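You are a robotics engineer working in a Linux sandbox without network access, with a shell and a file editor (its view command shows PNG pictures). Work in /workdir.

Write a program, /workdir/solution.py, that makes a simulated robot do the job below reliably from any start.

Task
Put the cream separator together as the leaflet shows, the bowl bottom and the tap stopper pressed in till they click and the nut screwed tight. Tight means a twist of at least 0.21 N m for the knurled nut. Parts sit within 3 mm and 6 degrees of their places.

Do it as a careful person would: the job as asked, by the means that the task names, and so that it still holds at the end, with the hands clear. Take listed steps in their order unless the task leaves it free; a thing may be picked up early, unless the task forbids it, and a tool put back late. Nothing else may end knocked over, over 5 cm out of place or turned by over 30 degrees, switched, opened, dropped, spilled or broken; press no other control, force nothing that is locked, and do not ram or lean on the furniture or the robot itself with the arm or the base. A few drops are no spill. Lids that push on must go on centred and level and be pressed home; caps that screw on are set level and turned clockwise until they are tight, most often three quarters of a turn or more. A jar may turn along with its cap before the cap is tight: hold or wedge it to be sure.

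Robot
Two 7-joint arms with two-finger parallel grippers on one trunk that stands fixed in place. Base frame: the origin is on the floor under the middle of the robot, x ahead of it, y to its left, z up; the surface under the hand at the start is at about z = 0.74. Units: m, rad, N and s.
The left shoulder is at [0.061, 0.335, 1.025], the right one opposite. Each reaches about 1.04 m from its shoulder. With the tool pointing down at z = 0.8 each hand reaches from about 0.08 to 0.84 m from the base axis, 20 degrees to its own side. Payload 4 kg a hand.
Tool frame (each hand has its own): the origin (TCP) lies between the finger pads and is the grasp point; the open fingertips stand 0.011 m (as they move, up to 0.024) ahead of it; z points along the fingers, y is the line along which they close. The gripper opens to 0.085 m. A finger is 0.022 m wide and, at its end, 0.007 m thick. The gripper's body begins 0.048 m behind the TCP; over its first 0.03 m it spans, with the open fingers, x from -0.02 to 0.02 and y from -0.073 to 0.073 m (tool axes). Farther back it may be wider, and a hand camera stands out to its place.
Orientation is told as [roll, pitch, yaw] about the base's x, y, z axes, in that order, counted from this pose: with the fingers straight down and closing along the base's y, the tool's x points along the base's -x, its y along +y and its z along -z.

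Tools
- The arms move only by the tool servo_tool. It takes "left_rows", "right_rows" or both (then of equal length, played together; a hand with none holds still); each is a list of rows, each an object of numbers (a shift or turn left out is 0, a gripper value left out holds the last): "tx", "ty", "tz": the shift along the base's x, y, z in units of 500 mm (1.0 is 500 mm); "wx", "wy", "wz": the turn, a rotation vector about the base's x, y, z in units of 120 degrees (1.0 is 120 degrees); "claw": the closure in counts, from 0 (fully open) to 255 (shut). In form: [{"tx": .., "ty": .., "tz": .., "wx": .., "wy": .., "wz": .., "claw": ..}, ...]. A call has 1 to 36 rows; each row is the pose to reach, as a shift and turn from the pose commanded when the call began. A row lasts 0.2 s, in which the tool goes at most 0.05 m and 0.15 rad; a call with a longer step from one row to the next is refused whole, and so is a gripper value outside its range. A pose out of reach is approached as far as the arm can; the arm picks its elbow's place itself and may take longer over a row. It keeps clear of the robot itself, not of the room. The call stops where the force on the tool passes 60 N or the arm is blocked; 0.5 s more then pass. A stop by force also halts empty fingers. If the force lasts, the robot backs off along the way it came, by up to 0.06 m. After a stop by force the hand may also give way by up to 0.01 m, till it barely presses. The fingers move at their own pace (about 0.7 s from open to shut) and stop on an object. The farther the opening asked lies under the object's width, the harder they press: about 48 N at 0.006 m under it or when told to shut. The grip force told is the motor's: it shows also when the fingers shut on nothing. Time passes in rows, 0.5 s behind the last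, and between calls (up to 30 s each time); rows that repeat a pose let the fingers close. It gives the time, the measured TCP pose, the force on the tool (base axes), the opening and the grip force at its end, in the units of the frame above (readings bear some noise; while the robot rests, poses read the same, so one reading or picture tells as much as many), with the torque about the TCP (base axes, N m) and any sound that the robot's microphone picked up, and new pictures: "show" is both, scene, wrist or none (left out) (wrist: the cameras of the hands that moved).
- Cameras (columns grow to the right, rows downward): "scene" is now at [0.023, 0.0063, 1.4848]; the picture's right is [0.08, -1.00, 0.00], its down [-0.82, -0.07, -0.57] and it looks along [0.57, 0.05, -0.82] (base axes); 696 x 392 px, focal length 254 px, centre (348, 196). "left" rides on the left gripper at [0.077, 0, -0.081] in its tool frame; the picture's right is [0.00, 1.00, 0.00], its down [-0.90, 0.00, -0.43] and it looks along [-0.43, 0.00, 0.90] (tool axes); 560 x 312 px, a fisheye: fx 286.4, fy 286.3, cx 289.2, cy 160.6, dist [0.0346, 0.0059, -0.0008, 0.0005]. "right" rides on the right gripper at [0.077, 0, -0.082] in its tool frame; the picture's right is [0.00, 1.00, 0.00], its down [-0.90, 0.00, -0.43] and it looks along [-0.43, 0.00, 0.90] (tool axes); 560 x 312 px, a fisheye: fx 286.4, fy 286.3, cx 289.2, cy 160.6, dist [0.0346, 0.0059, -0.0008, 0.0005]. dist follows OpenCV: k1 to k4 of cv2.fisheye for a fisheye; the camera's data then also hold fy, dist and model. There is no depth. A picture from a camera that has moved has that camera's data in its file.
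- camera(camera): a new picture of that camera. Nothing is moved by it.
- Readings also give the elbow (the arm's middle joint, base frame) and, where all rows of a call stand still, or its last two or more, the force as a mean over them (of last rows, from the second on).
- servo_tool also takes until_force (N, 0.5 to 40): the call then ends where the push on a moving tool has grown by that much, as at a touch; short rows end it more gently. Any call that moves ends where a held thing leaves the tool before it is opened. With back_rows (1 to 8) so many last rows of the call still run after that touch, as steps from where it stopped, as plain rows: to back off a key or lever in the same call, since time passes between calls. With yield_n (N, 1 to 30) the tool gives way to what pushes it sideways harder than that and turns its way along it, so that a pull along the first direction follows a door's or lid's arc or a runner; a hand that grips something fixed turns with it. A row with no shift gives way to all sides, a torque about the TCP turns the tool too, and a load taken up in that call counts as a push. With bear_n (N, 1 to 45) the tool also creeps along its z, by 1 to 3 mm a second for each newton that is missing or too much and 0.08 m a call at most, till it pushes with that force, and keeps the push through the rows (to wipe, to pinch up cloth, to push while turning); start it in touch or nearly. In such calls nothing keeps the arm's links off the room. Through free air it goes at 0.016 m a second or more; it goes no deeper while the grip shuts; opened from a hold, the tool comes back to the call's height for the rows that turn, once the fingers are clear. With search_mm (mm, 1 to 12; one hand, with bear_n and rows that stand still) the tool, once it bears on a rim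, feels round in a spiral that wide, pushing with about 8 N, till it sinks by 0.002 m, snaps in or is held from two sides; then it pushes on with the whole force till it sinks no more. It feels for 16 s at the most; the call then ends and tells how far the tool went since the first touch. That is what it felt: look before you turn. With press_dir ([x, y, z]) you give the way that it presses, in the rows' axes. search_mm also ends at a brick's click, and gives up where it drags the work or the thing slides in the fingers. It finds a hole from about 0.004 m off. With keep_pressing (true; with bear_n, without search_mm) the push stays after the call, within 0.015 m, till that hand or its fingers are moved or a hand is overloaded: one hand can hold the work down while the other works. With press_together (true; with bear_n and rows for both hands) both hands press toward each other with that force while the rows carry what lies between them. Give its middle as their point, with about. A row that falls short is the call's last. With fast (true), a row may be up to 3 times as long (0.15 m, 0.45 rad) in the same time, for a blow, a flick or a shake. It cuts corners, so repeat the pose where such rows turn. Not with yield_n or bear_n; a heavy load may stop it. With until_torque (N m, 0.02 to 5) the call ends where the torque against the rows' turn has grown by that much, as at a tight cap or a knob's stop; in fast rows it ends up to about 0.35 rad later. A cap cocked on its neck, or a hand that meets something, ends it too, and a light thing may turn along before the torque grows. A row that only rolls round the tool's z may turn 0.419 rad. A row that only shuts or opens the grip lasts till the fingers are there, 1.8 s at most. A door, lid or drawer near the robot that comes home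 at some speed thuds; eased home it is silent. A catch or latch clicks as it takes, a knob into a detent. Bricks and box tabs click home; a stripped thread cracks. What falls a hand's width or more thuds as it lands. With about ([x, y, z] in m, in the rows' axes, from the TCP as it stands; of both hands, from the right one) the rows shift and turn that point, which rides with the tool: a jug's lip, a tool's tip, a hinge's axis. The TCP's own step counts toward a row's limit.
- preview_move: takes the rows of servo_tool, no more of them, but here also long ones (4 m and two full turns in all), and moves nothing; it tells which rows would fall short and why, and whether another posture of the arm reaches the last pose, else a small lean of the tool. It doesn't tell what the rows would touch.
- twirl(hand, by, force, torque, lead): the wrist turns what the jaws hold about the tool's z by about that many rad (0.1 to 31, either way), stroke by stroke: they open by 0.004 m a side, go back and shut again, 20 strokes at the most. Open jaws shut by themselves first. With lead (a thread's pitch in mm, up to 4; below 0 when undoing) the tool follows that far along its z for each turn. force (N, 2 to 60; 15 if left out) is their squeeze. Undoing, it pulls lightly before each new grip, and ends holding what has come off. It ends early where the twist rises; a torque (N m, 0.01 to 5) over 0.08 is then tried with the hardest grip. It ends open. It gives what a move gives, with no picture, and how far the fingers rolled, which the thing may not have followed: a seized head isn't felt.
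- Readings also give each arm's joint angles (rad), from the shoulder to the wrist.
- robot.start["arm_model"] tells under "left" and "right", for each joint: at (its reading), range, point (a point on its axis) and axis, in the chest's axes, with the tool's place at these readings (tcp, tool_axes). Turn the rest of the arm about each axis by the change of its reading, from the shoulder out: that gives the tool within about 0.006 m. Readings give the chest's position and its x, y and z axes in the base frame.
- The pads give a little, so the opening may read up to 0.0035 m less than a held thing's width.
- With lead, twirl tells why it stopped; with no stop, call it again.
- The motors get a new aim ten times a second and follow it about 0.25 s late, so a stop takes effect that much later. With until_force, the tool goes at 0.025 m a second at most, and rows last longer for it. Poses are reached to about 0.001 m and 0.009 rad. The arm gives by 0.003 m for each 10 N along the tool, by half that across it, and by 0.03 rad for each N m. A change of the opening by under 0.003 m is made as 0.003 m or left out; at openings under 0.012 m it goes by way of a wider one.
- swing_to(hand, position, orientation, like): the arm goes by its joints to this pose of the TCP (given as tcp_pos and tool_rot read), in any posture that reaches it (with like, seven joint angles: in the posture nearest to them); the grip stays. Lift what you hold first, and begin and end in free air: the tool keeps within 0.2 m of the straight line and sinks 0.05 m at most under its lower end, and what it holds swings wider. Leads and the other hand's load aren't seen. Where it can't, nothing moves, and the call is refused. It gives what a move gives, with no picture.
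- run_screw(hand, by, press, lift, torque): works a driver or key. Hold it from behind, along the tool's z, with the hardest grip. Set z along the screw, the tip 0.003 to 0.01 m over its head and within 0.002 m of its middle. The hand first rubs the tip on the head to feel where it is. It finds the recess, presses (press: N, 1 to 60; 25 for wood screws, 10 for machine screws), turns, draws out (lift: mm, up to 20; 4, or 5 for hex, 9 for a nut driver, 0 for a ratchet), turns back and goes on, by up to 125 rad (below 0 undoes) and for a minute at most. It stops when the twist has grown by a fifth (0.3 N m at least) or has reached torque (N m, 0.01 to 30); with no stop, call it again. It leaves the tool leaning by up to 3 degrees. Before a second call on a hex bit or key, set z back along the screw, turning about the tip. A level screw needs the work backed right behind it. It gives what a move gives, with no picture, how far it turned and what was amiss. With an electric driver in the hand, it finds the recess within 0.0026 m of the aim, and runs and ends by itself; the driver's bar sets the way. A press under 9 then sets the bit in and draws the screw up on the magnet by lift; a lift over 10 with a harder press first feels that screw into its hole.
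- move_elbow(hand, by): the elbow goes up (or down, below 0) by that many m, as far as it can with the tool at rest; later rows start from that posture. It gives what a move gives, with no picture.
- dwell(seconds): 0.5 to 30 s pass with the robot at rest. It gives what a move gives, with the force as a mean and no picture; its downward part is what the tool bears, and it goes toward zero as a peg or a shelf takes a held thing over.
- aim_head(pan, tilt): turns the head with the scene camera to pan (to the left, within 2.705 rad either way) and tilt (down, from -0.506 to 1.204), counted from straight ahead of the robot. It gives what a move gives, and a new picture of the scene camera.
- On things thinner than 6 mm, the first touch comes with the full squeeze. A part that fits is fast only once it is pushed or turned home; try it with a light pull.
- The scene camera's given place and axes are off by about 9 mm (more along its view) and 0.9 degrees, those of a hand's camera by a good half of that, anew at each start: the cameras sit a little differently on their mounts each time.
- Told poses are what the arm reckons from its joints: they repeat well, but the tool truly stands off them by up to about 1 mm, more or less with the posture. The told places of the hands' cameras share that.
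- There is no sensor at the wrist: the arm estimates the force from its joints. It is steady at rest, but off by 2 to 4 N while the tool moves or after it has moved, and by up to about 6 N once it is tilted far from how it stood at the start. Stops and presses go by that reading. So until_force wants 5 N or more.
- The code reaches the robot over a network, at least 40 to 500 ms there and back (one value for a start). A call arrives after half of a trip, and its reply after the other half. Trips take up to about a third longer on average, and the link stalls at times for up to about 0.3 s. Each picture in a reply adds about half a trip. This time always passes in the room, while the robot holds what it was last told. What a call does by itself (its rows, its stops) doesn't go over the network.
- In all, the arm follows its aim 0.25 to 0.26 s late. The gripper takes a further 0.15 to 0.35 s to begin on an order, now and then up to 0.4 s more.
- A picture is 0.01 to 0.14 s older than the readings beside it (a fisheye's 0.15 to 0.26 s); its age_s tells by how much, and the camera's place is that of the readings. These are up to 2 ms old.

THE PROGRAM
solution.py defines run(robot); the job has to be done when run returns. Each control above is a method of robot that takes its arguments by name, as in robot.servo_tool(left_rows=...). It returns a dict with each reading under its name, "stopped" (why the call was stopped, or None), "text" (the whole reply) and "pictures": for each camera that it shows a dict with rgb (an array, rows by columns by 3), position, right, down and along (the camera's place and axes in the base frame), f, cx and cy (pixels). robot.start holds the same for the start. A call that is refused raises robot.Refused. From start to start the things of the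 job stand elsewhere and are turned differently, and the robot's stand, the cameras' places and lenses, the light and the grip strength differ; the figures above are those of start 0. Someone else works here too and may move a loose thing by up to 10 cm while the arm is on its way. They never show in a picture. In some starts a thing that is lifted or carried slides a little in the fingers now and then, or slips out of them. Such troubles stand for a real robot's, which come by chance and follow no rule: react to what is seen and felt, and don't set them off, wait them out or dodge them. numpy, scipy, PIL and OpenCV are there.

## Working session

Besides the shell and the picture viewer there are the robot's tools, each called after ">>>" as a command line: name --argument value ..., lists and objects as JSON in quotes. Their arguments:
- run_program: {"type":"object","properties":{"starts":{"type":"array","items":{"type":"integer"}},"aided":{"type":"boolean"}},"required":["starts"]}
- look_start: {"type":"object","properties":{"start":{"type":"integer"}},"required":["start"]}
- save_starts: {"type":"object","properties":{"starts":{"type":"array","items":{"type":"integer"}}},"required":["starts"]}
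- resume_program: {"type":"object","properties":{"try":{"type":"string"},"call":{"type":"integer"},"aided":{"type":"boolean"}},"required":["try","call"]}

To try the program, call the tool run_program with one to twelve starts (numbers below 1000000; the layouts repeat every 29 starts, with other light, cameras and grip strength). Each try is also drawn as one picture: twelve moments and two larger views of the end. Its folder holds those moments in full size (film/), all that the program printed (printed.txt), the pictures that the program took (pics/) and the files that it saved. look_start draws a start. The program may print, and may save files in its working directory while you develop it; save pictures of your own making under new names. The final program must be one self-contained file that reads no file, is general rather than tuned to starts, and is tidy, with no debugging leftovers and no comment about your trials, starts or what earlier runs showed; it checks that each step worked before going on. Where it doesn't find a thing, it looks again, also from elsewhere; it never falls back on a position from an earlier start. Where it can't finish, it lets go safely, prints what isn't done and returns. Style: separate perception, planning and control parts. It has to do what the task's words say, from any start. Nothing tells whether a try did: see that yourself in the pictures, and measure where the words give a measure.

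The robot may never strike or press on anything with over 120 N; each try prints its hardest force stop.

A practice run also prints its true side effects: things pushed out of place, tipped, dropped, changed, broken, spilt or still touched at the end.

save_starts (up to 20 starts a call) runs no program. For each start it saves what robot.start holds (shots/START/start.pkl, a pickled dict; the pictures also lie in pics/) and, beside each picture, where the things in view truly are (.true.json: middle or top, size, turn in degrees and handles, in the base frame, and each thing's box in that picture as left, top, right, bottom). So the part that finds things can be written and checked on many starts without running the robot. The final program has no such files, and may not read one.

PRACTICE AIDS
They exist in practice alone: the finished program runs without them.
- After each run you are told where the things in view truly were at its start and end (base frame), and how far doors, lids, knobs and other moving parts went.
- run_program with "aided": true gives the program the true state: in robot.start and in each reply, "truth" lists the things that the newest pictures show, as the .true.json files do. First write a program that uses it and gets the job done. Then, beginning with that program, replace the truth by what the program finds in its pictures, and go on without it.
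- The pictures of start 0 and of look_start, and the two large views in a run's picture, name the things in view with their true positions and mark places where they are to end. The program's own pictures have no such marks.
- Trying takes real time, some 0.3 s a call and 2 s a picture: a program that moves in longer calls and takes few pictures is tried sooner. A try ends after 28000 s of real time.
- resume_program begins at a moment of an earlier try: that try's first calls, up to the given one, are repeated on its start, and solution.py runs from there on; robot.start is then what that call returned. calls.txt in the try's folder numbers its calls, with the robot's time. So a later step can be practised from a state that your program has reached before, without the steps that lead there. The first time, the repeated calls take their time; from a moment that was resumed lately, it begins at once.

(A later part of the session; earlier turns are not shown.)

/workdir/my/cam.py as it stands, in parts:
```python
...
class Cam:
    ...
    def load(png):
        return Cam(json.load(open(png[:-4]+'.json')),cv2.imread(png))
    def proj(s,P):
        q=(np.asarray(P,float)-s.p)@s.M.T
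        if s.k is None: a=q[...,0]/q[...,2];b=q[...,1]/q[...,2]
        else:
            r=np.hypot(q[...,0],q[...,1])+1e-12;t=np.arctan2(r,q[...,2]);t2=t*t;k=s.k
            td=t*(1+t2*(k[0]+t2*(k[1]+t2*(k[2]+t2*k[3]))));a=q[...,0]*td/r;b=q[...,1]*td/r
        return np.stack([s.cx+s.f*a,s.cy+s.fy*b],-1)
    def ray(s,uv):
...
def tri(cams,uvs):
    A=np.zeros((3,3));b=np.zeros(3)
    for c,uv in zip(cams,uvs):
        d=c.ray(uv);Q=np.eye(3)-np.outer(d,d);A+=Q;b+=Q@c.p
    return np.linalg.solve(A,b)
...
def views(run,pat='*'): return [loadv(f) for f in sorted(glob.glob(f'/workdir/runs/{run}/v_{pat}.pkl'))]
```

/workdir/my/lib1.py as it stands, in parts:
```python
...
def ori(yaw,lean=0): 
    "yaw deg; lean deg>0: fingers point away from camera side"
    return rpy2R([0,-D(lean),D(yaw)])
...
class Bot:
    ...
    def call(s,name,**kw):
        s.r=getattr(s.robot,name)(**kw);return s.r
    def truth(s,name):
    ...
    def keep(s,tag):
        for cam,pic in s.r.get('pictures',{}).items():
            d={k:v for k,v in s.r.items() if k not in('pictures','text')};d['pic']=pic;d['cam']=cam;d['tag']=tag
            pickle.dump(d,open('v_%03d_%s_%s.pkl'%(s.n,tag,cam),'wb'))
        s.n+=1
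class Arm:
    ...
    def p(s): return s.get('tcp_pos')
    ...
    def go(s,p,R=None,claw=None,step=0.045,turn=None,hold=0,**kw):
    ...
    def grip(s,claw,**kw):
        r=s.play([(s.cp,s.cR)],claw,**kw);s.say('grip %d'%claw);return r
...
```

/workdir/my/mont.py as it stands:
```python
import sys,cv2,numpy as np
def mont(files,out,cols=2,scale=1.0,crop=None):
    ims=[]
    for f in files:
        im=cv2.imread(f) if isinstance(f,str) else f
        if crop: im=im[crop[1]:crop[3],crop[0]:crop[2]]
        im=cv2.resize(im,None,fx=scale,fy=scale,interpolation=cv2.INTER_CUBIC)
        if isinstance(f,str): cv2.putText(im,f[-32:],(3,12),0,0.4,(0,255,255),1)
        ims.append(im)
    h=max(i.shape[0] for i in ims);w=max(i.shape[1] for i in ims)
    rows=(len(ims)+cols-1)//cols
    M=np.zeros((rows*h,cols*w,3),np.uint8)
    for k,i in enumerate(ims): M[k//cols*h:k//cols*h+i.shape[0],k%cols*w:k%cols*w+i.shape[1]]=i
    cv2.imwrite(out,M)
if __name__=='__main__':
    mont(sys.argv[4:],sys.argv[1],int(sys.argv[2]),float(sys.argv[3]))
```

View /workdir/my/a.png

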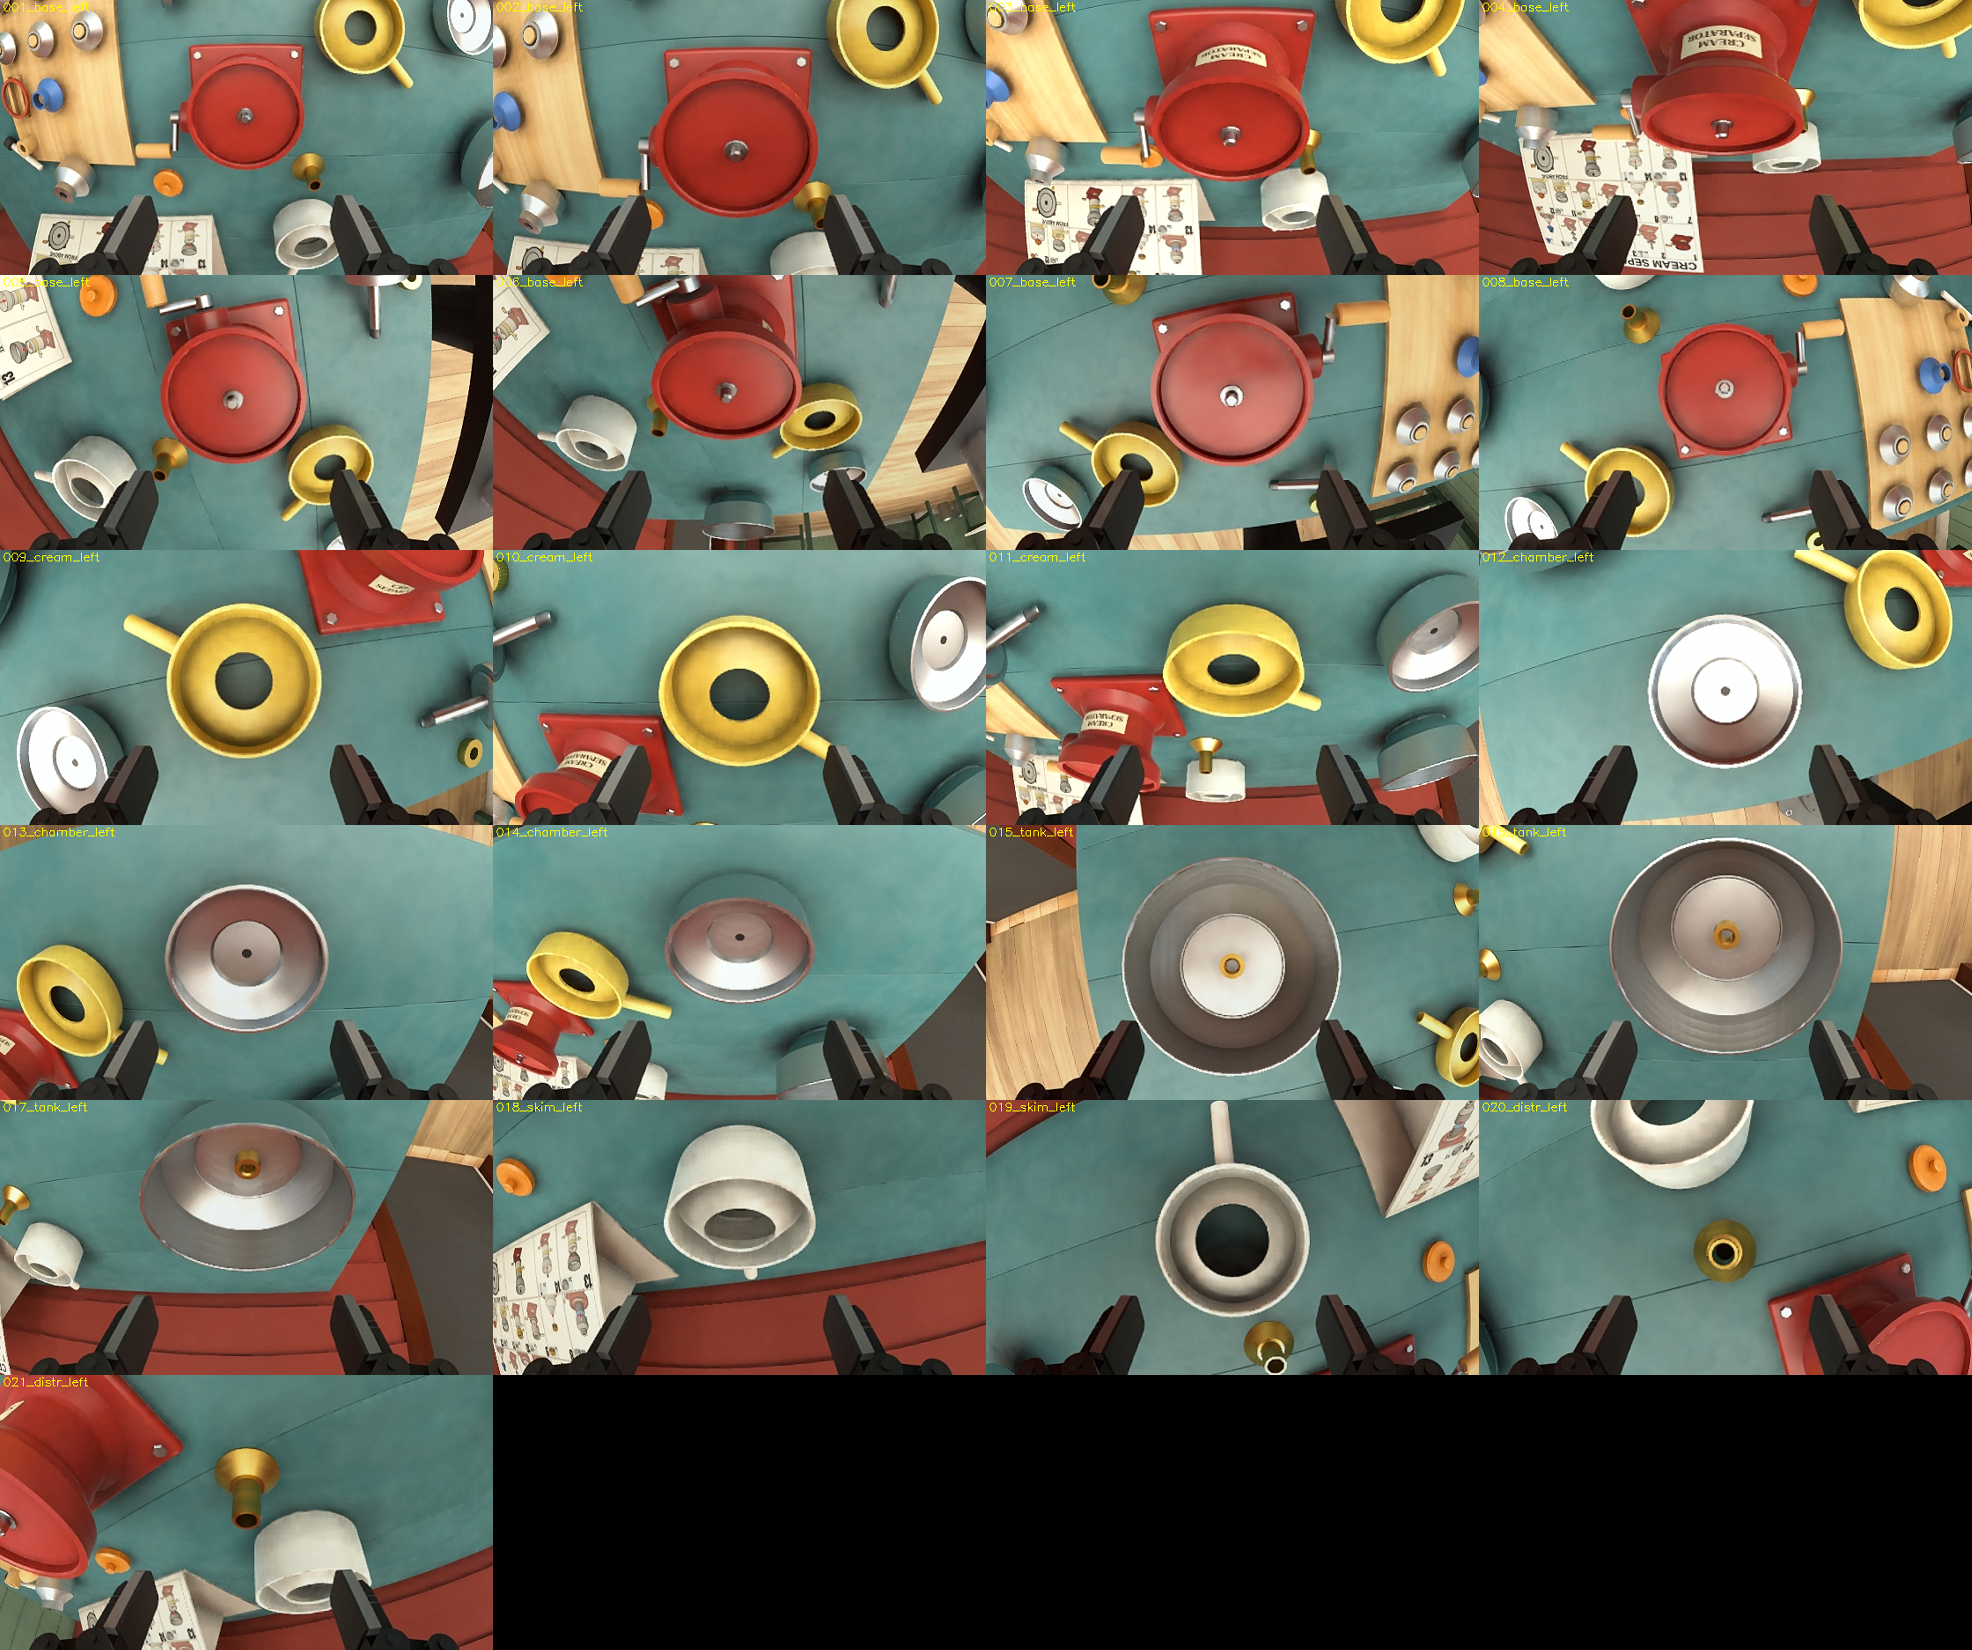

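View /workdir/my/b.png

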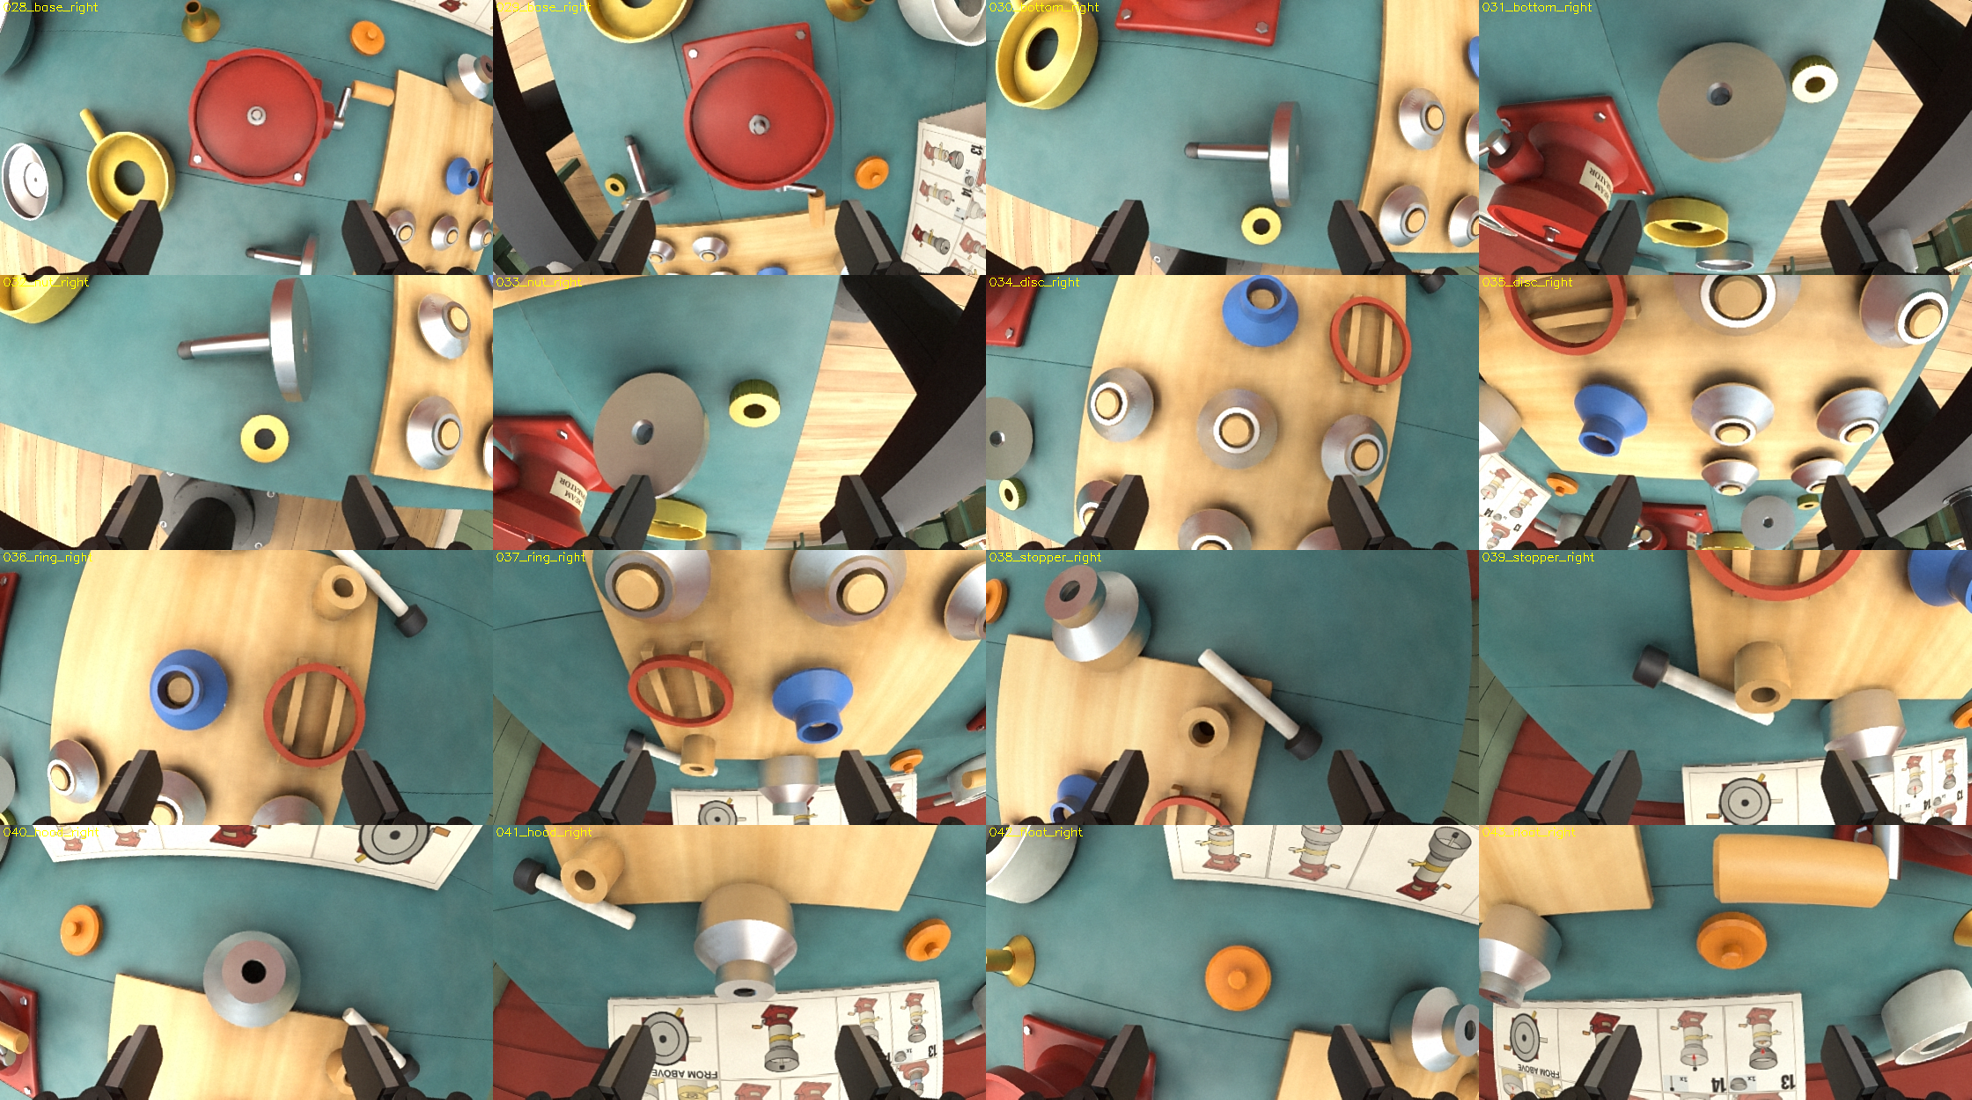

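```bash
cd /workdir; cat > my/ba.py <<'E'
import sys;sys.path.insert(0,'my')
from cam import *
from scipy.optimize import least_squares
import scipy.sparse as sp,copy,itertools
np.set_printoptions(precision=3,suppress=True,linewidth=160)
V=[v for v in views(sys.argv[1]) if v.hand!='scene']
for h in('left','right'):
    o=np.array([(v.p-v.tp-v.tR@[0.0768,0,-0.0815])*1000 for v in V if v.hand==h]);print(h,o.mean(0),o.std(0))
# features on table-plane ortho images
sift=cv2.SIFT_create(contrastThreshold=0.01)
F=[]
for v in V:
    g=cv2.cvtColor(v.img,cv2.COLOR_BGR2GRAY);m=np.full(g.shape,255,np.uint8);m[205:,:195]=0;m[205:,360:]=0
    k,d=sift.detectAndCompute(g,m);F.append((np.array([p.pt for p in k])-0.25,d))
print([len(f[0]) for f in F])
bf=cv2.BFMatcher();M=[]
for i,j in itertools.combinations(range(len(V)),2):
    a,b=V[i],V[j];base=b.p-a.p
    if np.linalg.norm(base)>0.35:continue
    ms=[m for m,n in bf.knnMatch(F[i][1],F[j][1],k=2) if m.distance<0.7*n.distance]
    for m in ms:
        ua,ub=F[i][0][m.queryIdx],F[j][0][m.trainIdx];P=tri([a,b],[ua,ub])
        e=np.linalg.norm(a.proj(P)-ua)+np.linalg.norm(b.proj(P)-ub)
        if e<25 and 0.6<P[2]<1.1 and np.linalg.norm(P-a.p)<0.7:M.append((i,j,*ua,*ub))
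M=np.array(M);print(len(M));np.save('my/M.npy',M)
I,J=M[:,0].astype(int),M[:,1].astype(int)
qa=np.array([V[i].ray(u)@V[i].M.T for i,u in zip(I,M[:,2:4])]);qb=np.array([V[i].ray(u)@V[i].M.T for i,u in zip(J,M[:,4:6])])
H=np.array([v.hand=='right' for v in V]).astype(int);Ms=np.array([v.M for v in V]);Ps=np.array([v.p for v in V])
def cams(x):
    c=x[:12].reshape(2,6)[H];R=Ms.transpose(0,2,1)@Rot.from_rotvec(c[:,3:]).as_matrix();P=Ps+np.einsum('nji,nj->ni',Ms,c[:,:3])
    if len(x)>12:
        e=x[12:].reshape(-1,6);P=P+e[:,:3];R=Rot.from_rotvec(e[:,3:]).as_matrix()@R
    return R,P
def res(x):
    R,P=cams(x);a=np.einsum('nij,nj->ni',R[I],qa);b=np.einsum('nij,nj->ni',R[J],qb);t=P[J]-P[I]
    r=np.einsum('ni,ni->n',np.cross(a,b),t)/np.sqrt((np.cross(a,t)**2).sum(1)+(np.cross(b,t)**2).sum(1))*286
    return np.r_[r,(x[12:].reshape(-1,6)/([0.0006]*3+[0.001]*3)).ravel()*0.4]
x=np.zeros(12)
for fs in(4,2,1,0.5):x=least_squares(res,x,loss='cauchy',f_scale=fs,x_scale=0.001).x
print(x.reshape(2,6)*1000,np.median(abs(res(x))))
x2=least_squares(res,np.r_[x,np.zeros(6*len(V))],loss='cauchy',f_scale=0.5,x_scale=0.001,max_nfev=30).x
print(x2[:12].reshape(2,6)*1000,np.median(abs(res(x2)[:len(I)])))
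e=x2[12:].reshape(-1,6)*1000
for h in(0,1):print(e[H==h].mean(0),e[H==h].std(0))
R,P=cams(x2);pickle.dump({v.name:(r.T,p) for v,r,p in zip(V,R,P)},open('my/ba.pkl','wb'))
E
time python3 my/ba.py 005_start0
```

```text
left [ 0.055 -0.119 -0.002] [0.158 0.187 0.188]
right [ 0.31  -0.602 -1.011] [0.224 0.21  0.167]
[524, 802, 599, 388, 603, 750, 398, 483, 340, 429, 303, 203, 401, 238, 166, 228, 306, 423, 328, 364, 294, 205, 296, 771, 595, 785, 526, 761, 437, 571, 665, 354, 525, 402, 499, 530, 755, 386, 605, 347, 410, 288, 568, 352, 543]
3934
[[ 3.719 -4.104  3.459 -5.487 13.62   6.712]
 [ 0.632 -4.418  9.618 -0.384  4.517 -0.467]] 0.7314908064907252
[[ 3.988 -3.57   3.129 -3.561 13.387  7.445]
 [ 0.666 -4.389  8.358 -1.092  4.673 -0.108]] 0.5164229635354665
[ 0.02  -0.278 -0.345  0.139  0.231 -0.462] [0.925 0.715 1.102 1.251 2.185 2.71 ]
[-0.004  0.185  0.057  0.447 -0.301 -0.168] [0.678 0.477 0.603 1.285 1.396 0.946]
real	0m14.088s
user	0m23.088s
sys	0m0.439s
```

```bash
cd /workdir; cat > my/tomo.py <<'E'
import sys;sys.path.insert(0,'my')
from cam import *
from mont import mont
from scipy.optimize import minimize
def grads(v):
    if not hasattr(v,'g'):
        f=np.sqrt(v.img.astype(np.float32)/255)
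        v.g=np.dstack([cv2.Scharr(f,-1,1,0),cv2.Scharr(f,-1,0,1)])/32
    return v.g
def samp(img,uv):
    m=uv.astype(np.float32).reshape(-1,uv.shape[-2],2)
    o=np.dstack([cv2.remap(np.ascontiguousarray(img[...,k:k+3]),m[...,0],m[...,1],cv2.INTER_LINEAR) for k in range(0,img.shape[2],3)])
    return o.reshape(uv.shape[:-1]+(-1,))
def frame(a):
    a=np.array(a,float);a/=np.linalg.norm(a);e=np.cross(a,[0.3,0.9,0.1]);e/=np.linalg.norm(e);return np.array([e,np.cross(a,e),a]).T
def tomo(V,o,a,rs,zs,n=60):
    Fm=frame(a);t=np.arange(n)*2*np.pi/n;rad=np.c_[np.cos(t),np.sin(t),0*t]@Fm.T;tan=np.c_[-np.sin(t),np.cos(t),0*t]@Fm.T
    out=[]
    for v in V:
        S=[]
        for z in zs:
            P=o+Fm[:,2]*z+rs[:,None,None]*rad
            u=v.proj(P);d=v.proj(P+tan*1e-4)-u;d/=np.linalg.norm(d,axis=-1,keepdims=True)
            g=samp(grads(v),u);gn=g[...,:3]*d[...,1:]-g[...,3:]*d[...,:1];gt=g[...,:3]*d[...,:1]+g[...,3:]*d[...,1:]
            m=np.maximum(np.linalg.norm(gn,axis=-1)-2*np.linalg.norm(gt,axis=-1),0);S.append((m/(m+0.04)).mean(1))
        out.append(S)
    return np.array(out)
def show(V,o,a,rmax,z0,z1,name,px=6):
    rs=np.arange(0,rmax,0.00025)+0.000125;zs=np.arange(z1,z0,-0.00025)
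    T=tomo(V,np.array(o),a,rs,zs);S=np.exp(np.log(T+0.03).mean(0));S=(S-S.min())/(S.max()-S.min())
    im=cv2.applyColorMap(cv2.resize((S*255).astype(np.uint8),None,fx=px/4,fy=px/4),cv2.COLORMAP_INFERNO)
    for r in range(0,int(rmax*1000),10):cv2.line(im,(r*px,0),(r*px,6),(255,255,255));cv2.putText(im,str(r),(r*px+2,14),0,0.35,(255,255,255))
    for z in range(int(np.ceil(z0*100))*10,int(z1*1000)+1,10):y=int((z1*1000-z)*px);cv2.line(im,(0,y),(6,y),(255,255,255));cv2.putText(im,str(z),(8,y+4),0,0.35,(255,255,255))
    cv2.putText(im,name,(40,30),0,0.5,(0,255,0))
    mx=cv2.dilate(S,np.ones((7,5)));pk=[(round(rs[j]*1000,1),round(zs[i]*1000,1),round(S[i,j],2)) for i,j in zip(*np.nonzero((S==mx)&(S>0.4)))]
    print(name,np.round(o,4),[tuple(map(float,p)) for p in sorted(pk,key=lambda p:-p[2])[:12]])
    return im
def centre(V,o,a,rmax,z0,z1):
    rs=np.arange(0.003,rmax,0.0005);zs=np.arange(z1,z0,-0.002);Fm=frame(a)
    f=lambda x:-(np.exp(np.log(tomo(V,o+Fm[:,:2]@x/1000,a,rs,zs,24)+0.03).mean(0))**4).mean()
    r=minimize(f,[0,0],method='Nelder-Mead',options=dict(initial_simplex=[[0,0],[1.5,0],[0,1.5]],xatol=0.1,fatol=1,maxfev=40))
    return o+Fm[:,:2]@r.x/1000
if __name__=='__main__':
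    ba=pickle.load(open('my/ba.pkl','rb'));V=[v for v in views('005_start0') if v.hand!='scene']
    for v in V:v.M,v.p=ba[v.name]
    S=lambda *n:[v for v in V if int(v.name[:3]) in n and v.name[:3]!='000']
    ims=[];up=[0,0,1]
    b=tri(S(2,4,7),[[276,173],[260,150],[280,138]]);print(b)
    for n,vs,o,rm,z0,z1 in(('base',S(2,3,4,6,7,8),[b[0],b[1],0.74],0.072,0.07,0.14),('cream',S(9,10,11),[0.4725,0.1465,0.74],0.065,-0.005,0.045),('chamber',S(12,13,14),[0.43,0.329,0.74],0.065,-0.005,0.045),('skim',S(18,19,20,21),[0.813,0.104,0.74],0.065,-0.005,0.075),('tank',S(15,16,17),[0.66,0.465,0.74],0.095,-0.005,0.1),('distr',S(20,21,7),[0.695,0.097,0.74],0.035,-0.005,0.06)):
        o=centre(vs,np.array(o),up,rm,z0,z1);ims.append(show(vs,o,up,rm,z0,z1,n))
    mont(ims,'my/a.png',3,1)
E
time python3 my/tomo.py
```

```text
[ 0.57458451 -0.00388892  0.8348529 ]
base [ 5.753e-01 -4.000e-04  7.400e-01] [(54.9, 94.5, 1.0), (60.9, 96.0, 0.94), (56.4, 96.2, 0.86), (54.9, 88.5, 0.83), (8.9, 88.7, 0.8), (53.4, 99.5, 0.72), (3.6, 100.0, 0.69), (5.4, 98.0, 0.65), (4.4, 97.2, 0.64), (60.9, 92.0, 0.63), (62.1, 91.0, 0.62), (60.6, 77.7, 0.56)]
cream [0.4791 0.1465 0.74  ] [(22.4, 17.7, 1.0), (59.1, 31.2, 0.88), (55.4, 30.5, 0.82), (56.1, 28.7, 0.81), (57.6, 33.5, 0.76), (56.4, 33.0, 0.69), (55.9, 6.0, 0.53), (61.6, 8.2, 0.5), (61.9, 21.2, 0.49), (61.1, 10.5, 0.49), (60.4, 12.2, 0.47), (57.1, -0.0, 0.46)]
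chamber [0.4298 0.3292 0.74  ] [(3.9, 10.2, 1.0), (58.4, 39.5, 0.81), (55.9, 39.2, 0.78), (58.6, 37.7, 0.77), (55.4, 37.7, 0.72), (54.4, 26.5, 0.69), (28.9, 14.0, 0.69), (26.9, 10.5, 0.62), (26.6, 17.0, 0.5), (49.9, 44.0, 0.46), (61.6, 29.2, 0.41), (60.4, 19.7, 0.4)]
skim [0.8135 0.103  0.74  ] [(27.9, 64.7, 1.0), (58.6, 67.2, 0.88), (26.9, 63.2, 0.87), (55.1, 65.2, 0.83), (60.1, 62.5, 0.57), (58.6, 4.0, 0.57), (57.4, 63.2, 0.56), (57.9, 1.2, 0.52), (40.6, 56.0, 0.44), (60.6, 16.7, 0.43), (42.6, 51.2, 0.41), (47.1, 69.5, 0.4)]
tank [0.6603 0.4655 0.74  ] [(89.4, 90.2, 1.0), (86.9, 92.0, 0.95), (8.6, 25.0, 0.93), (12.9, 25.0, 0.93), (87.4, 89.2, 0.89), (88.4, 88.2, 0.87), (54.4, 9.0, 0.81), (90.6, 87.8, 0.78), (58.9, 4.7, 0.72), (83.4, 37.2, 0.71), (89.6, 85.2, 0.7), (6.6, 21.7, 0.7)]
distr [0.6944 0.0971 0.74  ] [(7.4, 49.5, 1.0), (26.9, 1.0, 0.63), (26.9, 2.0, 0.62), (9.4, 16.2, 0.51), (13.1, 16.5, 0.5), (14.1, 17.2, 0.47), (6.6, 8.7, 0.46), (11.9, 14.5, 0.43), (8.6, 55.7, 0.42)]
real	1m19.699s
user	1m19.795s
sys	0m0.092s
```

View /workdir/my/a.png

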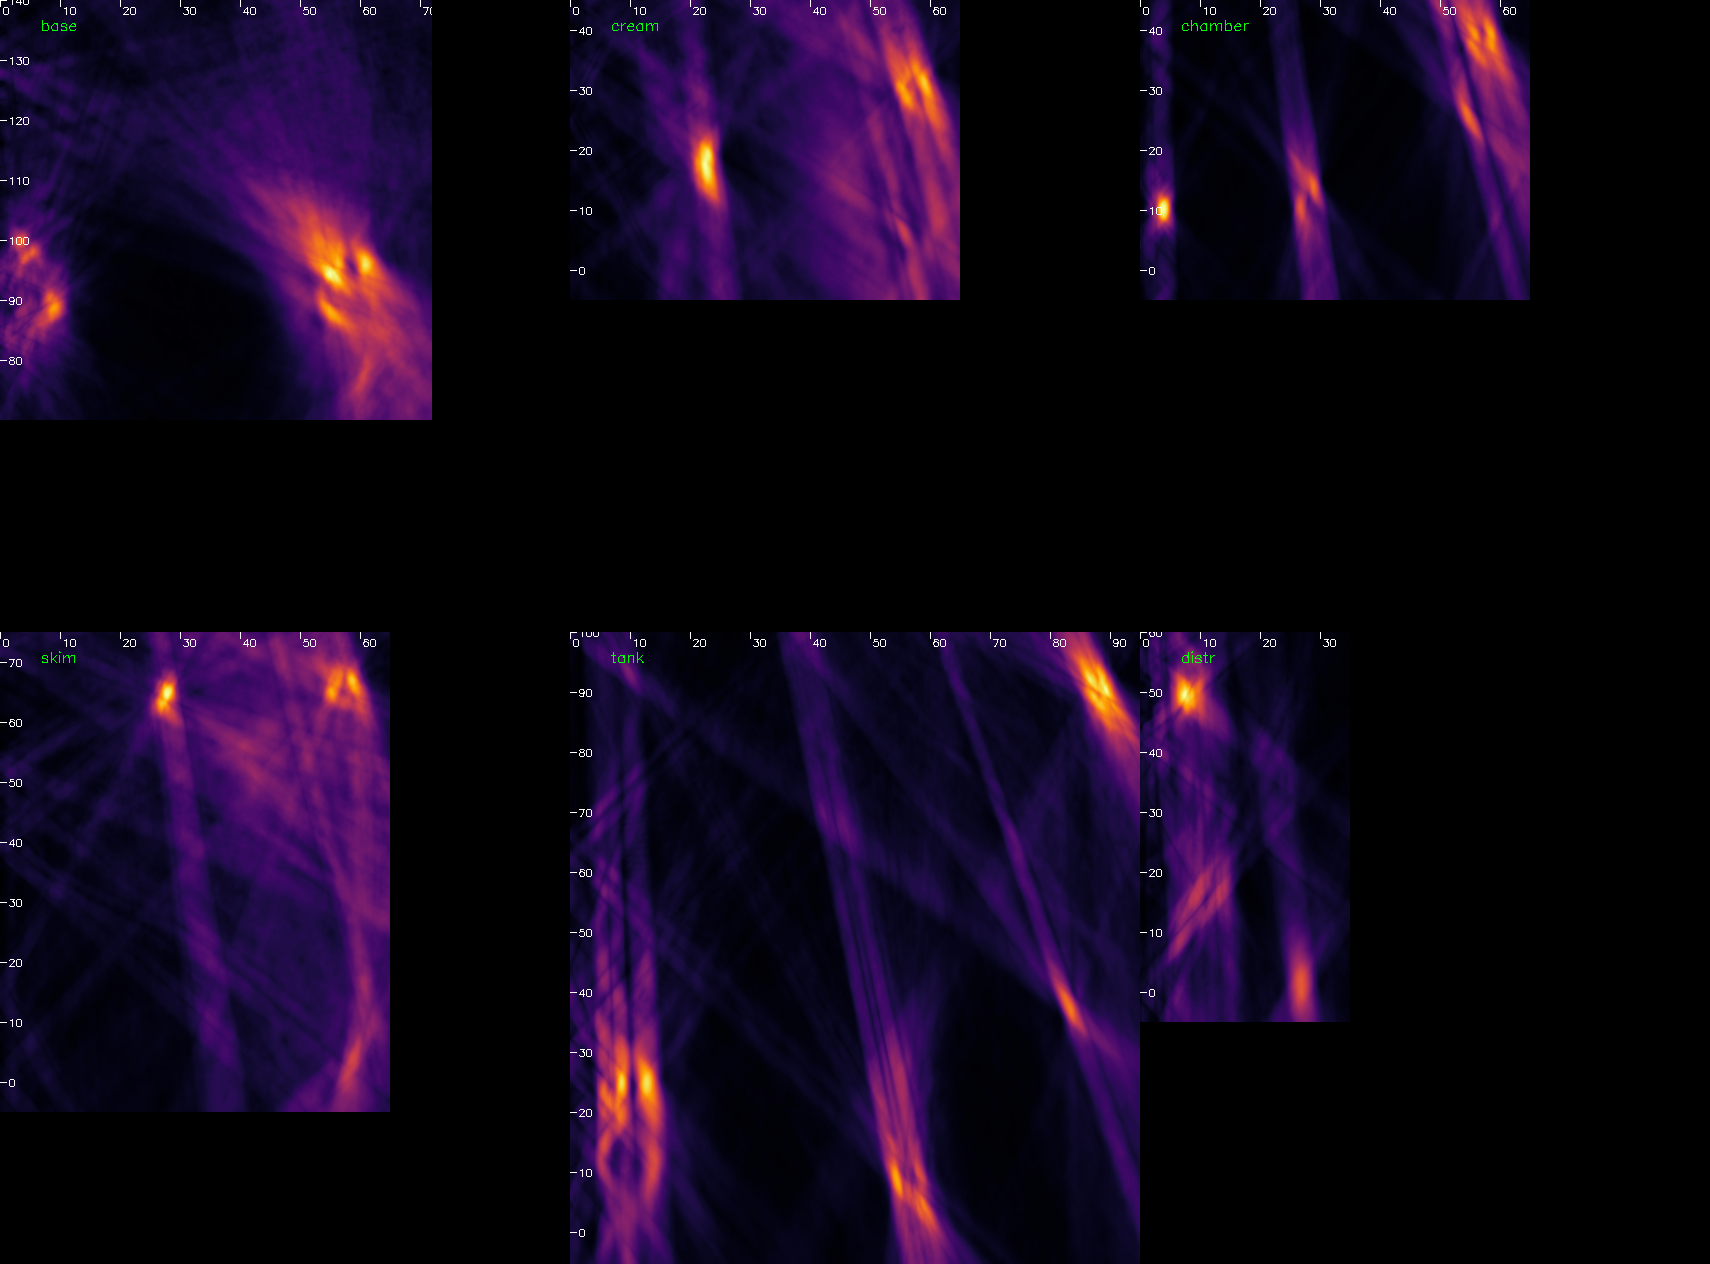

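```bash
cd /workdir; cat > solution.py <<'E'
import sys;sys.path.insert(0,'/workdir/my')
from lib1 import *
def tip(g): return 0.011+np.sqrt(0.0567**2-(0.037-(0.085-g)/2)**2)-0.043
def cl(g): return int(np.clip(round(255*(1-g/0.085)),0,255))
def run(robot):
    B=Bot(robot);L,R=B.L,B.R
    def camat(A,T,yaw,lean,d):
        Rm=ori(yaw,lean);al=Rm@[-0.43,0,0.903]
        A.go(np.array(T)-al*d-Rm@[0.077,0,-0.082],Rm)
    def snap(tag,*cams):
        for c in cams: B.call('camera',camera=c);B.keep(tag)
    L.go([0.5,0.3,1.1])
    T=np.array([0.55,-0.12,1.05])
    camat(L,T,-90,64.5,0.2)
    R.go(T-[0,0,0.04],ori(90));snap('grip','left','right')
    for c in (30,60,90,120,150,180,210,230,245,255):
        R.grip(c)
        if c in(90,180,255):snap('grip%d'%c,'left','right')
    R.grip(0);R.go(T-[0,0.03,0.06],ori(180));snap('gripside','left')
    R.go(T-[0,0.05,0.08],ori(270));snap('gripback','left')
    def pick(A,p,yaw,w,op,lean=0):
        A.go([p[0],p[1],0.95],ori(yaw,lean),claw=cl(op));A.go([p[0],p[1],p[2]+0.03]);A.go(p,step=0.01,hold=1);A.grip(cl(w));A.go([p[0],p[1],0.97],step=0.03)
    def back(A,p,yaw,op,lean=0):
        A.go([p[0],p[1],0.97],ori(yaw,lean));A.go([p[0],p[1],p[2]+0.03]);A.go(np.add(p,[0,0,0.001]),step=0.01,hold=1);A.grip(cl(op));A.go([p[0],p[1],0.97])
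    R.go([0.5,-0.25,1.0],ori(180))
    for n,p,yaw,w,op in(('disc',[0.466,-0.308,0.762-0.004+tip(0.056)],135,0.05,0.07),('necked',[0.554,-0.31,0.78+tip(0.028)],135,0.02,0.05),('ring',[0.552,-0.4+0.0335,0.757+tip(0.005)],180,0.0,0.018),('distr',[0.695,0.097,0.772+tip(0.02)],110,0.014,0.04),('hood',[0.7115,-0.3063,0.797+tip(0.03)],135,0.025,0.06),('float',[0.72,-0.131,0.744+tip(0.05)],180,0.045,0.07),('nut',[0.3555,-0.0785,0.742+tip(0.032)],180,0.027,0.045)):
        ln=-25 if n=='distr' else 0
        if n=='distr': yaw=215;p=[0.695,0.097,0.778]-ori(yaw,ln)[:,2]*0.016;L.go(L.cp+[-0.1,0.25,0.05])
        pick(R,p,yaw,w,op,ln);snap(n+'H','right')
        R.go([0.55,-0.17,1.05],ori(135,ln))
        if n=='distr':camat(L,T,-90,64.5,0.2)
        R.go(T+[0,0.02,0.02],ori(90,ln),hold=1);snap(n+'S','left')
        R.go(T+[0,-0.0,0.015],ori(90,50+ln),hold=1);snap(n+'U','left')
        R.go([0.55,-0.2,1.05],ori(135,ln))
        if n=='distr':L.go(L.cp+[-0.1,0.25,0.05])
        back(R,p,yaw,op,ln)
        if n=='distr':R.go([0.55,-0.2,1.0],ori(180));camat(L,T,-90,64.5,0.2)
    R.go([0.5,-0.35,1.1],ori(135))
    L.go([0.55,0.3,1.1],ori(-135))
    T=np.array([0.55,0.12,1.08])
    camat(R,T,90,64.5,0.26)
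    for n,c,r,z,op in(('cream',[0.4791,0.1465],0.057,0.762,0.022),('chamber',[0.4298,0.3292],0.057,0.771,0.018),('tank',[0.6603,0.4655],0.087,0.812,0.03),('skim',[0.8135,0.103],0.057,0.798,0.018)):
        yaw=-90;ln=0;p=np.array([c[0]-r,c[1],z+tip(0.003)])
        pick(L,p,yaw,0,op);snap(n+'H','left')
        L.go(L.cp*[1,1,0]+[0,0,1.1])
        L.go(T+[-r,0.0,0.05],ori(-90),hold=1);snap(n+'S','right')
        L.go(T+[-r,0.02,0.04],ori(-90,50),hold=1);snap(n+'U','right')
        L.go(T+[-r,0.1,0.05],ori(-90));L.go([p[0],p[1],1.05])
        back(L,p,yaw,op)
E
```

```text
(no output)
```

>>> run_program --starts '[0]' --aided true

```text
start 0: the program crashed; ended at 31 s after 25 calls; force stops 0; side effects: none; picture: runs/006_start0/film.png
truly, at the start (base frame, m): rubber ring middle [0.552, -0.4, 0.762], turned -91.0 degrees; milk distributor middle [0.695, 0.097, 0.765], turned -69.0 degrees; cone disc middle [0.38, -0.216, 0.77], turned -91.0 degrees; cone disc middle [0.378, -0.306, 0.77], turned -91.0 degrees; cone disc middle [0.376, -0.396, 0.77], turned -91.0 degrees; cone disc middle [0.468, -0.218, 0.77], turned -91.0 degrees; cone disc middle [0.466, -0.308, 0.77], turned -91.0 degrees; cone disc middle [0.464, -0.398, 0.77], turned -91.0 degrees; necked disc middle [0.554, -0.31, 0.776], turned -91.0 degrees; bowl hood middle [0.706, -0.307, 0.777], turned 7.0 degrees; skim milk spout middle [0.847, 0.098, 0.774], turned 170.0 degrees; cream spout middle [0.486, 0.167, 0.758], turned 177.0 degrees; float chamber middle [0.43, 0.329, 0.76], turned 94.0 degrees; milk tank middle [0.66, 0.465, 0.786], turned 3.0 degrees; milk float middle [0.72, -0.131, 0.752], turned -86.0 degrees; bowl bottom middle [0.412, -0.06, 0.762],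 turned -150.0 degrees
truly, at the end (base frame, m): rubber ring middle [0.552, -0.4, 0.762], turned -91.0 degrees; milk distributor middle [0.695, 0.097, 0.765], turned -69.0 degrees; cone disc middle [0.38, -0.216, 0.77], turned -91.0 degrees; cone disc middle [0.378, -0.306, 0.77], turned -91.0 degrees; cone disc middle [0.376, -0.396, 0.77], turned -91.0 degrees; cone disc middle [0.468, -0.218, 0.77], turned -91.0 degrees; cone disc middle [0.466, -0.308, 0.77], turned -91.0 degrees; cone disc middle [0.464, -0.398, 0.77], turned -91.0 degrees; necked disc middle [0.554, -0.31, 0.776], turned -91.0 degrees; bowl hood middle [0.706, -0.307, 0.777], turned 7.0 degrees; skim milk spout middle [0.847, 0.098, 0.774], turned 170.0 degrees; cream spout middle [0.486, 0.167, 0.758], turned 177.0 degrees; float chamber middle [0.43, 0.329, 0.76], turned 94.0 degrees; milk tank middle [0.66, 0.465, 0.786], turned 3.0 degrees; milk float middle [0.72, -0.131, 0.752], turned -86.0 degrees; bowl bottom middle [0.412, -0.06, 0.762], turned -150.0 degrees
06 -0.29] gap 0.0851 0.1 t 9.9  
R go p [ 0.5508 -0.1201  1.0095] err [ 0.8 -0.1 -0.5] [-2.  2.  0.] F [-2.2 -2.9  0.5] T [ 0.36 -0.27 -0.03] gap 0.0851 0.1 t 12.9  
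R grip 30 p [ 0.5501 -0.12    1.0101] err [0.1 0.  0.1] [ 2. -2.  2.] F [-2.  -1.6 -0.2] T [ 0.26 -0.27 -0.06] gap 0.0752 0.0 t 14.1  
R grip 60 p [ 0.5502 -0.12    1.01  ] err [0.2 0.  0. ] [ 2. -2.  2.] F [-1.9 -1.6 -0.2] T [ 0.27 -0.25 -0.06] gap 0.0651 0.1 t 15.3  
R grip 90 p [ 0.5502 -0.12    1.0101] err [0.2 0.  0.1] [ 2. -2.  2.] F [-2.  -1.6 -0.2] T [ 0.27 -0.26 -0.06] gap 0.0552 0.0 t 16.4  
R grip 120 p [ 0.5502 -0.12    1.01  ] err [0.2 0.  0. ] [ 2. -2.  2.] F [-2.  -1.6 -0.2] T [ 0.27 -0.26 -0.06] gap 0.0451 0.0 t 17.8  
R grip 150 p [ 0.5502 -0.12    1.01  ] err [0.2 0.  0. ] [ 2. -2.  0.] F [-2.  -1.6 -0.2] T [ 0.26 -0.26 -0.06] gap 0.0352 0.0 t 18.9  
R grip 180 p [ 0.5502 -0.12    1.01  ] err [0.2 0.  0. ] [ 2. -2.  0.] F [-2.  -1.6 -0.2] T [ 0.26 -0.26 -0.06] gap 0.0253 0.0 t 20.1  
R grip 210 p [ 0.5501 -0.12    1.0101] err [0.1 0.  0.1] [ 2. -2.  2.] F [-2.  -1.6 -0.1] T [ 0.27 -0.26 -0.05] gap 0.0152 0.0 t 21.5  
R grip 230 p [ 0.5502 -0.12    1.0101] err [0.2 0.  0.1] [ 2. -2.  0.] F [-2.  -1.6 -0.2] T [ 0.27 -0.27 -0.06] gap 0.0084 0.1 t 22.5  
R grip 245 p [ 0.5501 -0.12    1.01  ] err [0.1 0.  0. ] [ 2. -2.  2.] F [-2.  -1.7 -0.2] T [ 0.28 -0.26 -0.06] gap 0.0033 0.0 t 24.0  
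R grip 255 p [ 0.5502 -0.12    1.01  ] err [0.2 0.  0. ] [ 2. -2.  0.] F [-2.  -1.6 -0.2] T [ 0.27 -0.26 -0.06] gap 0.0 38.7 t 25.3  
R grip 0 p [ 0.5502 -0.12    1.01  ] err [0.2 0.  0. ] [ 2. -2.  2.] F [-2.  -1.6 -0.2] T [ 0.26 -0.25 -0.06] gap 0.0851 0.1 t 27.7  
R go p [ 0.5499 -0.1502  0.9901] err [-0.1 -0.2  0.1] [ 0. -2.  4.] F [-0.9 -1.7  0.4] T [0.22 0.   0.03] gap 0.0851 0.2 t 30.7  
Traceback (most recent call last):
  File "solution.py", line 20, in run
    R.go(T-[0,0.05,0.08],ori(270));snap('gripback','left')
    ~~~~^^^^^^^^^^^^^^^^^^^^^^^^^^
  File "/workdir/my/lib1.py", line 51, in go
    q=s.get('joint angles')[6];sg=1 if s.hand=='left' else -1
      ~~~~~^^^^^^^^^^^^^^^^
  File "/workdir/my/lib1.py", line 28, in get
    def get(s,k): return np.array(s.bot.r[s.hand+'_'+k],float)
                                  ~~~~~~~^^^^^^^^^^^^^^
KeyError: 'right_joint angles'
```

```bash
cd /workdir; sed -i "s/        s.r=getattr(s.robot,name)(\*\*kw);return s.r/        r=getattr(s.robot,name)(**kw);s.r={**s.r,'pictures':{},**r};return r/" my/lib1.py; grep -n "getattr" my/lib1.py; head -5 runs/006_start0/printed.txt | cut -c1-250
```

```text
16:        r=getattr(s.robot,name)(**kw);s.r={**s.r,'pictures':{},**r};return r
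L go p [0.4997 0.3004 1.1003] err [-0.3  0.4  0.3] [-3. -2. -2.] F [ 1.7 -0.6 -0.7] T [0.   0.2  0.03] gap 0.0851 0.0 t 1.8  
L go p [ 0.5499 -0.0273  1.0844] err [-0.1 -0.2  0.1] [-3.  1. -1.] F [ 1.7  0.5 -1.3] T [-0.42 -0.06 -0.29] gap 0.0851 0.1 t 9.9  
R go p [ 0.5508 -0.1201  1.0095] err [ 0.8 -0.1 -0.5] [-2.  2.  0.] F [-2.2 -2.9  0.5] T [ 0.36 -0.27 -0.03] gap 0.0851 0.1 t 12.9  
R grip 30 p [ 0.5501 -0.12    1.0101] err [0.1 0.  0.1] [ 2. -2.  2.] F [-2.  -1.6 -0.2] T [ 0.26 -0.27 -0.06] gap 0.0752 0.0 t 14.1  
R grip 60 p [ 0.5502 -0.12    1.01  ] err [0.2 0.  0. ] [ 2. -2.  2.] F [-1.9 -1.6 -0.2] T [ 0.27 -0.25 -0.06] gap 0.0651 0.1 t 15.3  
```

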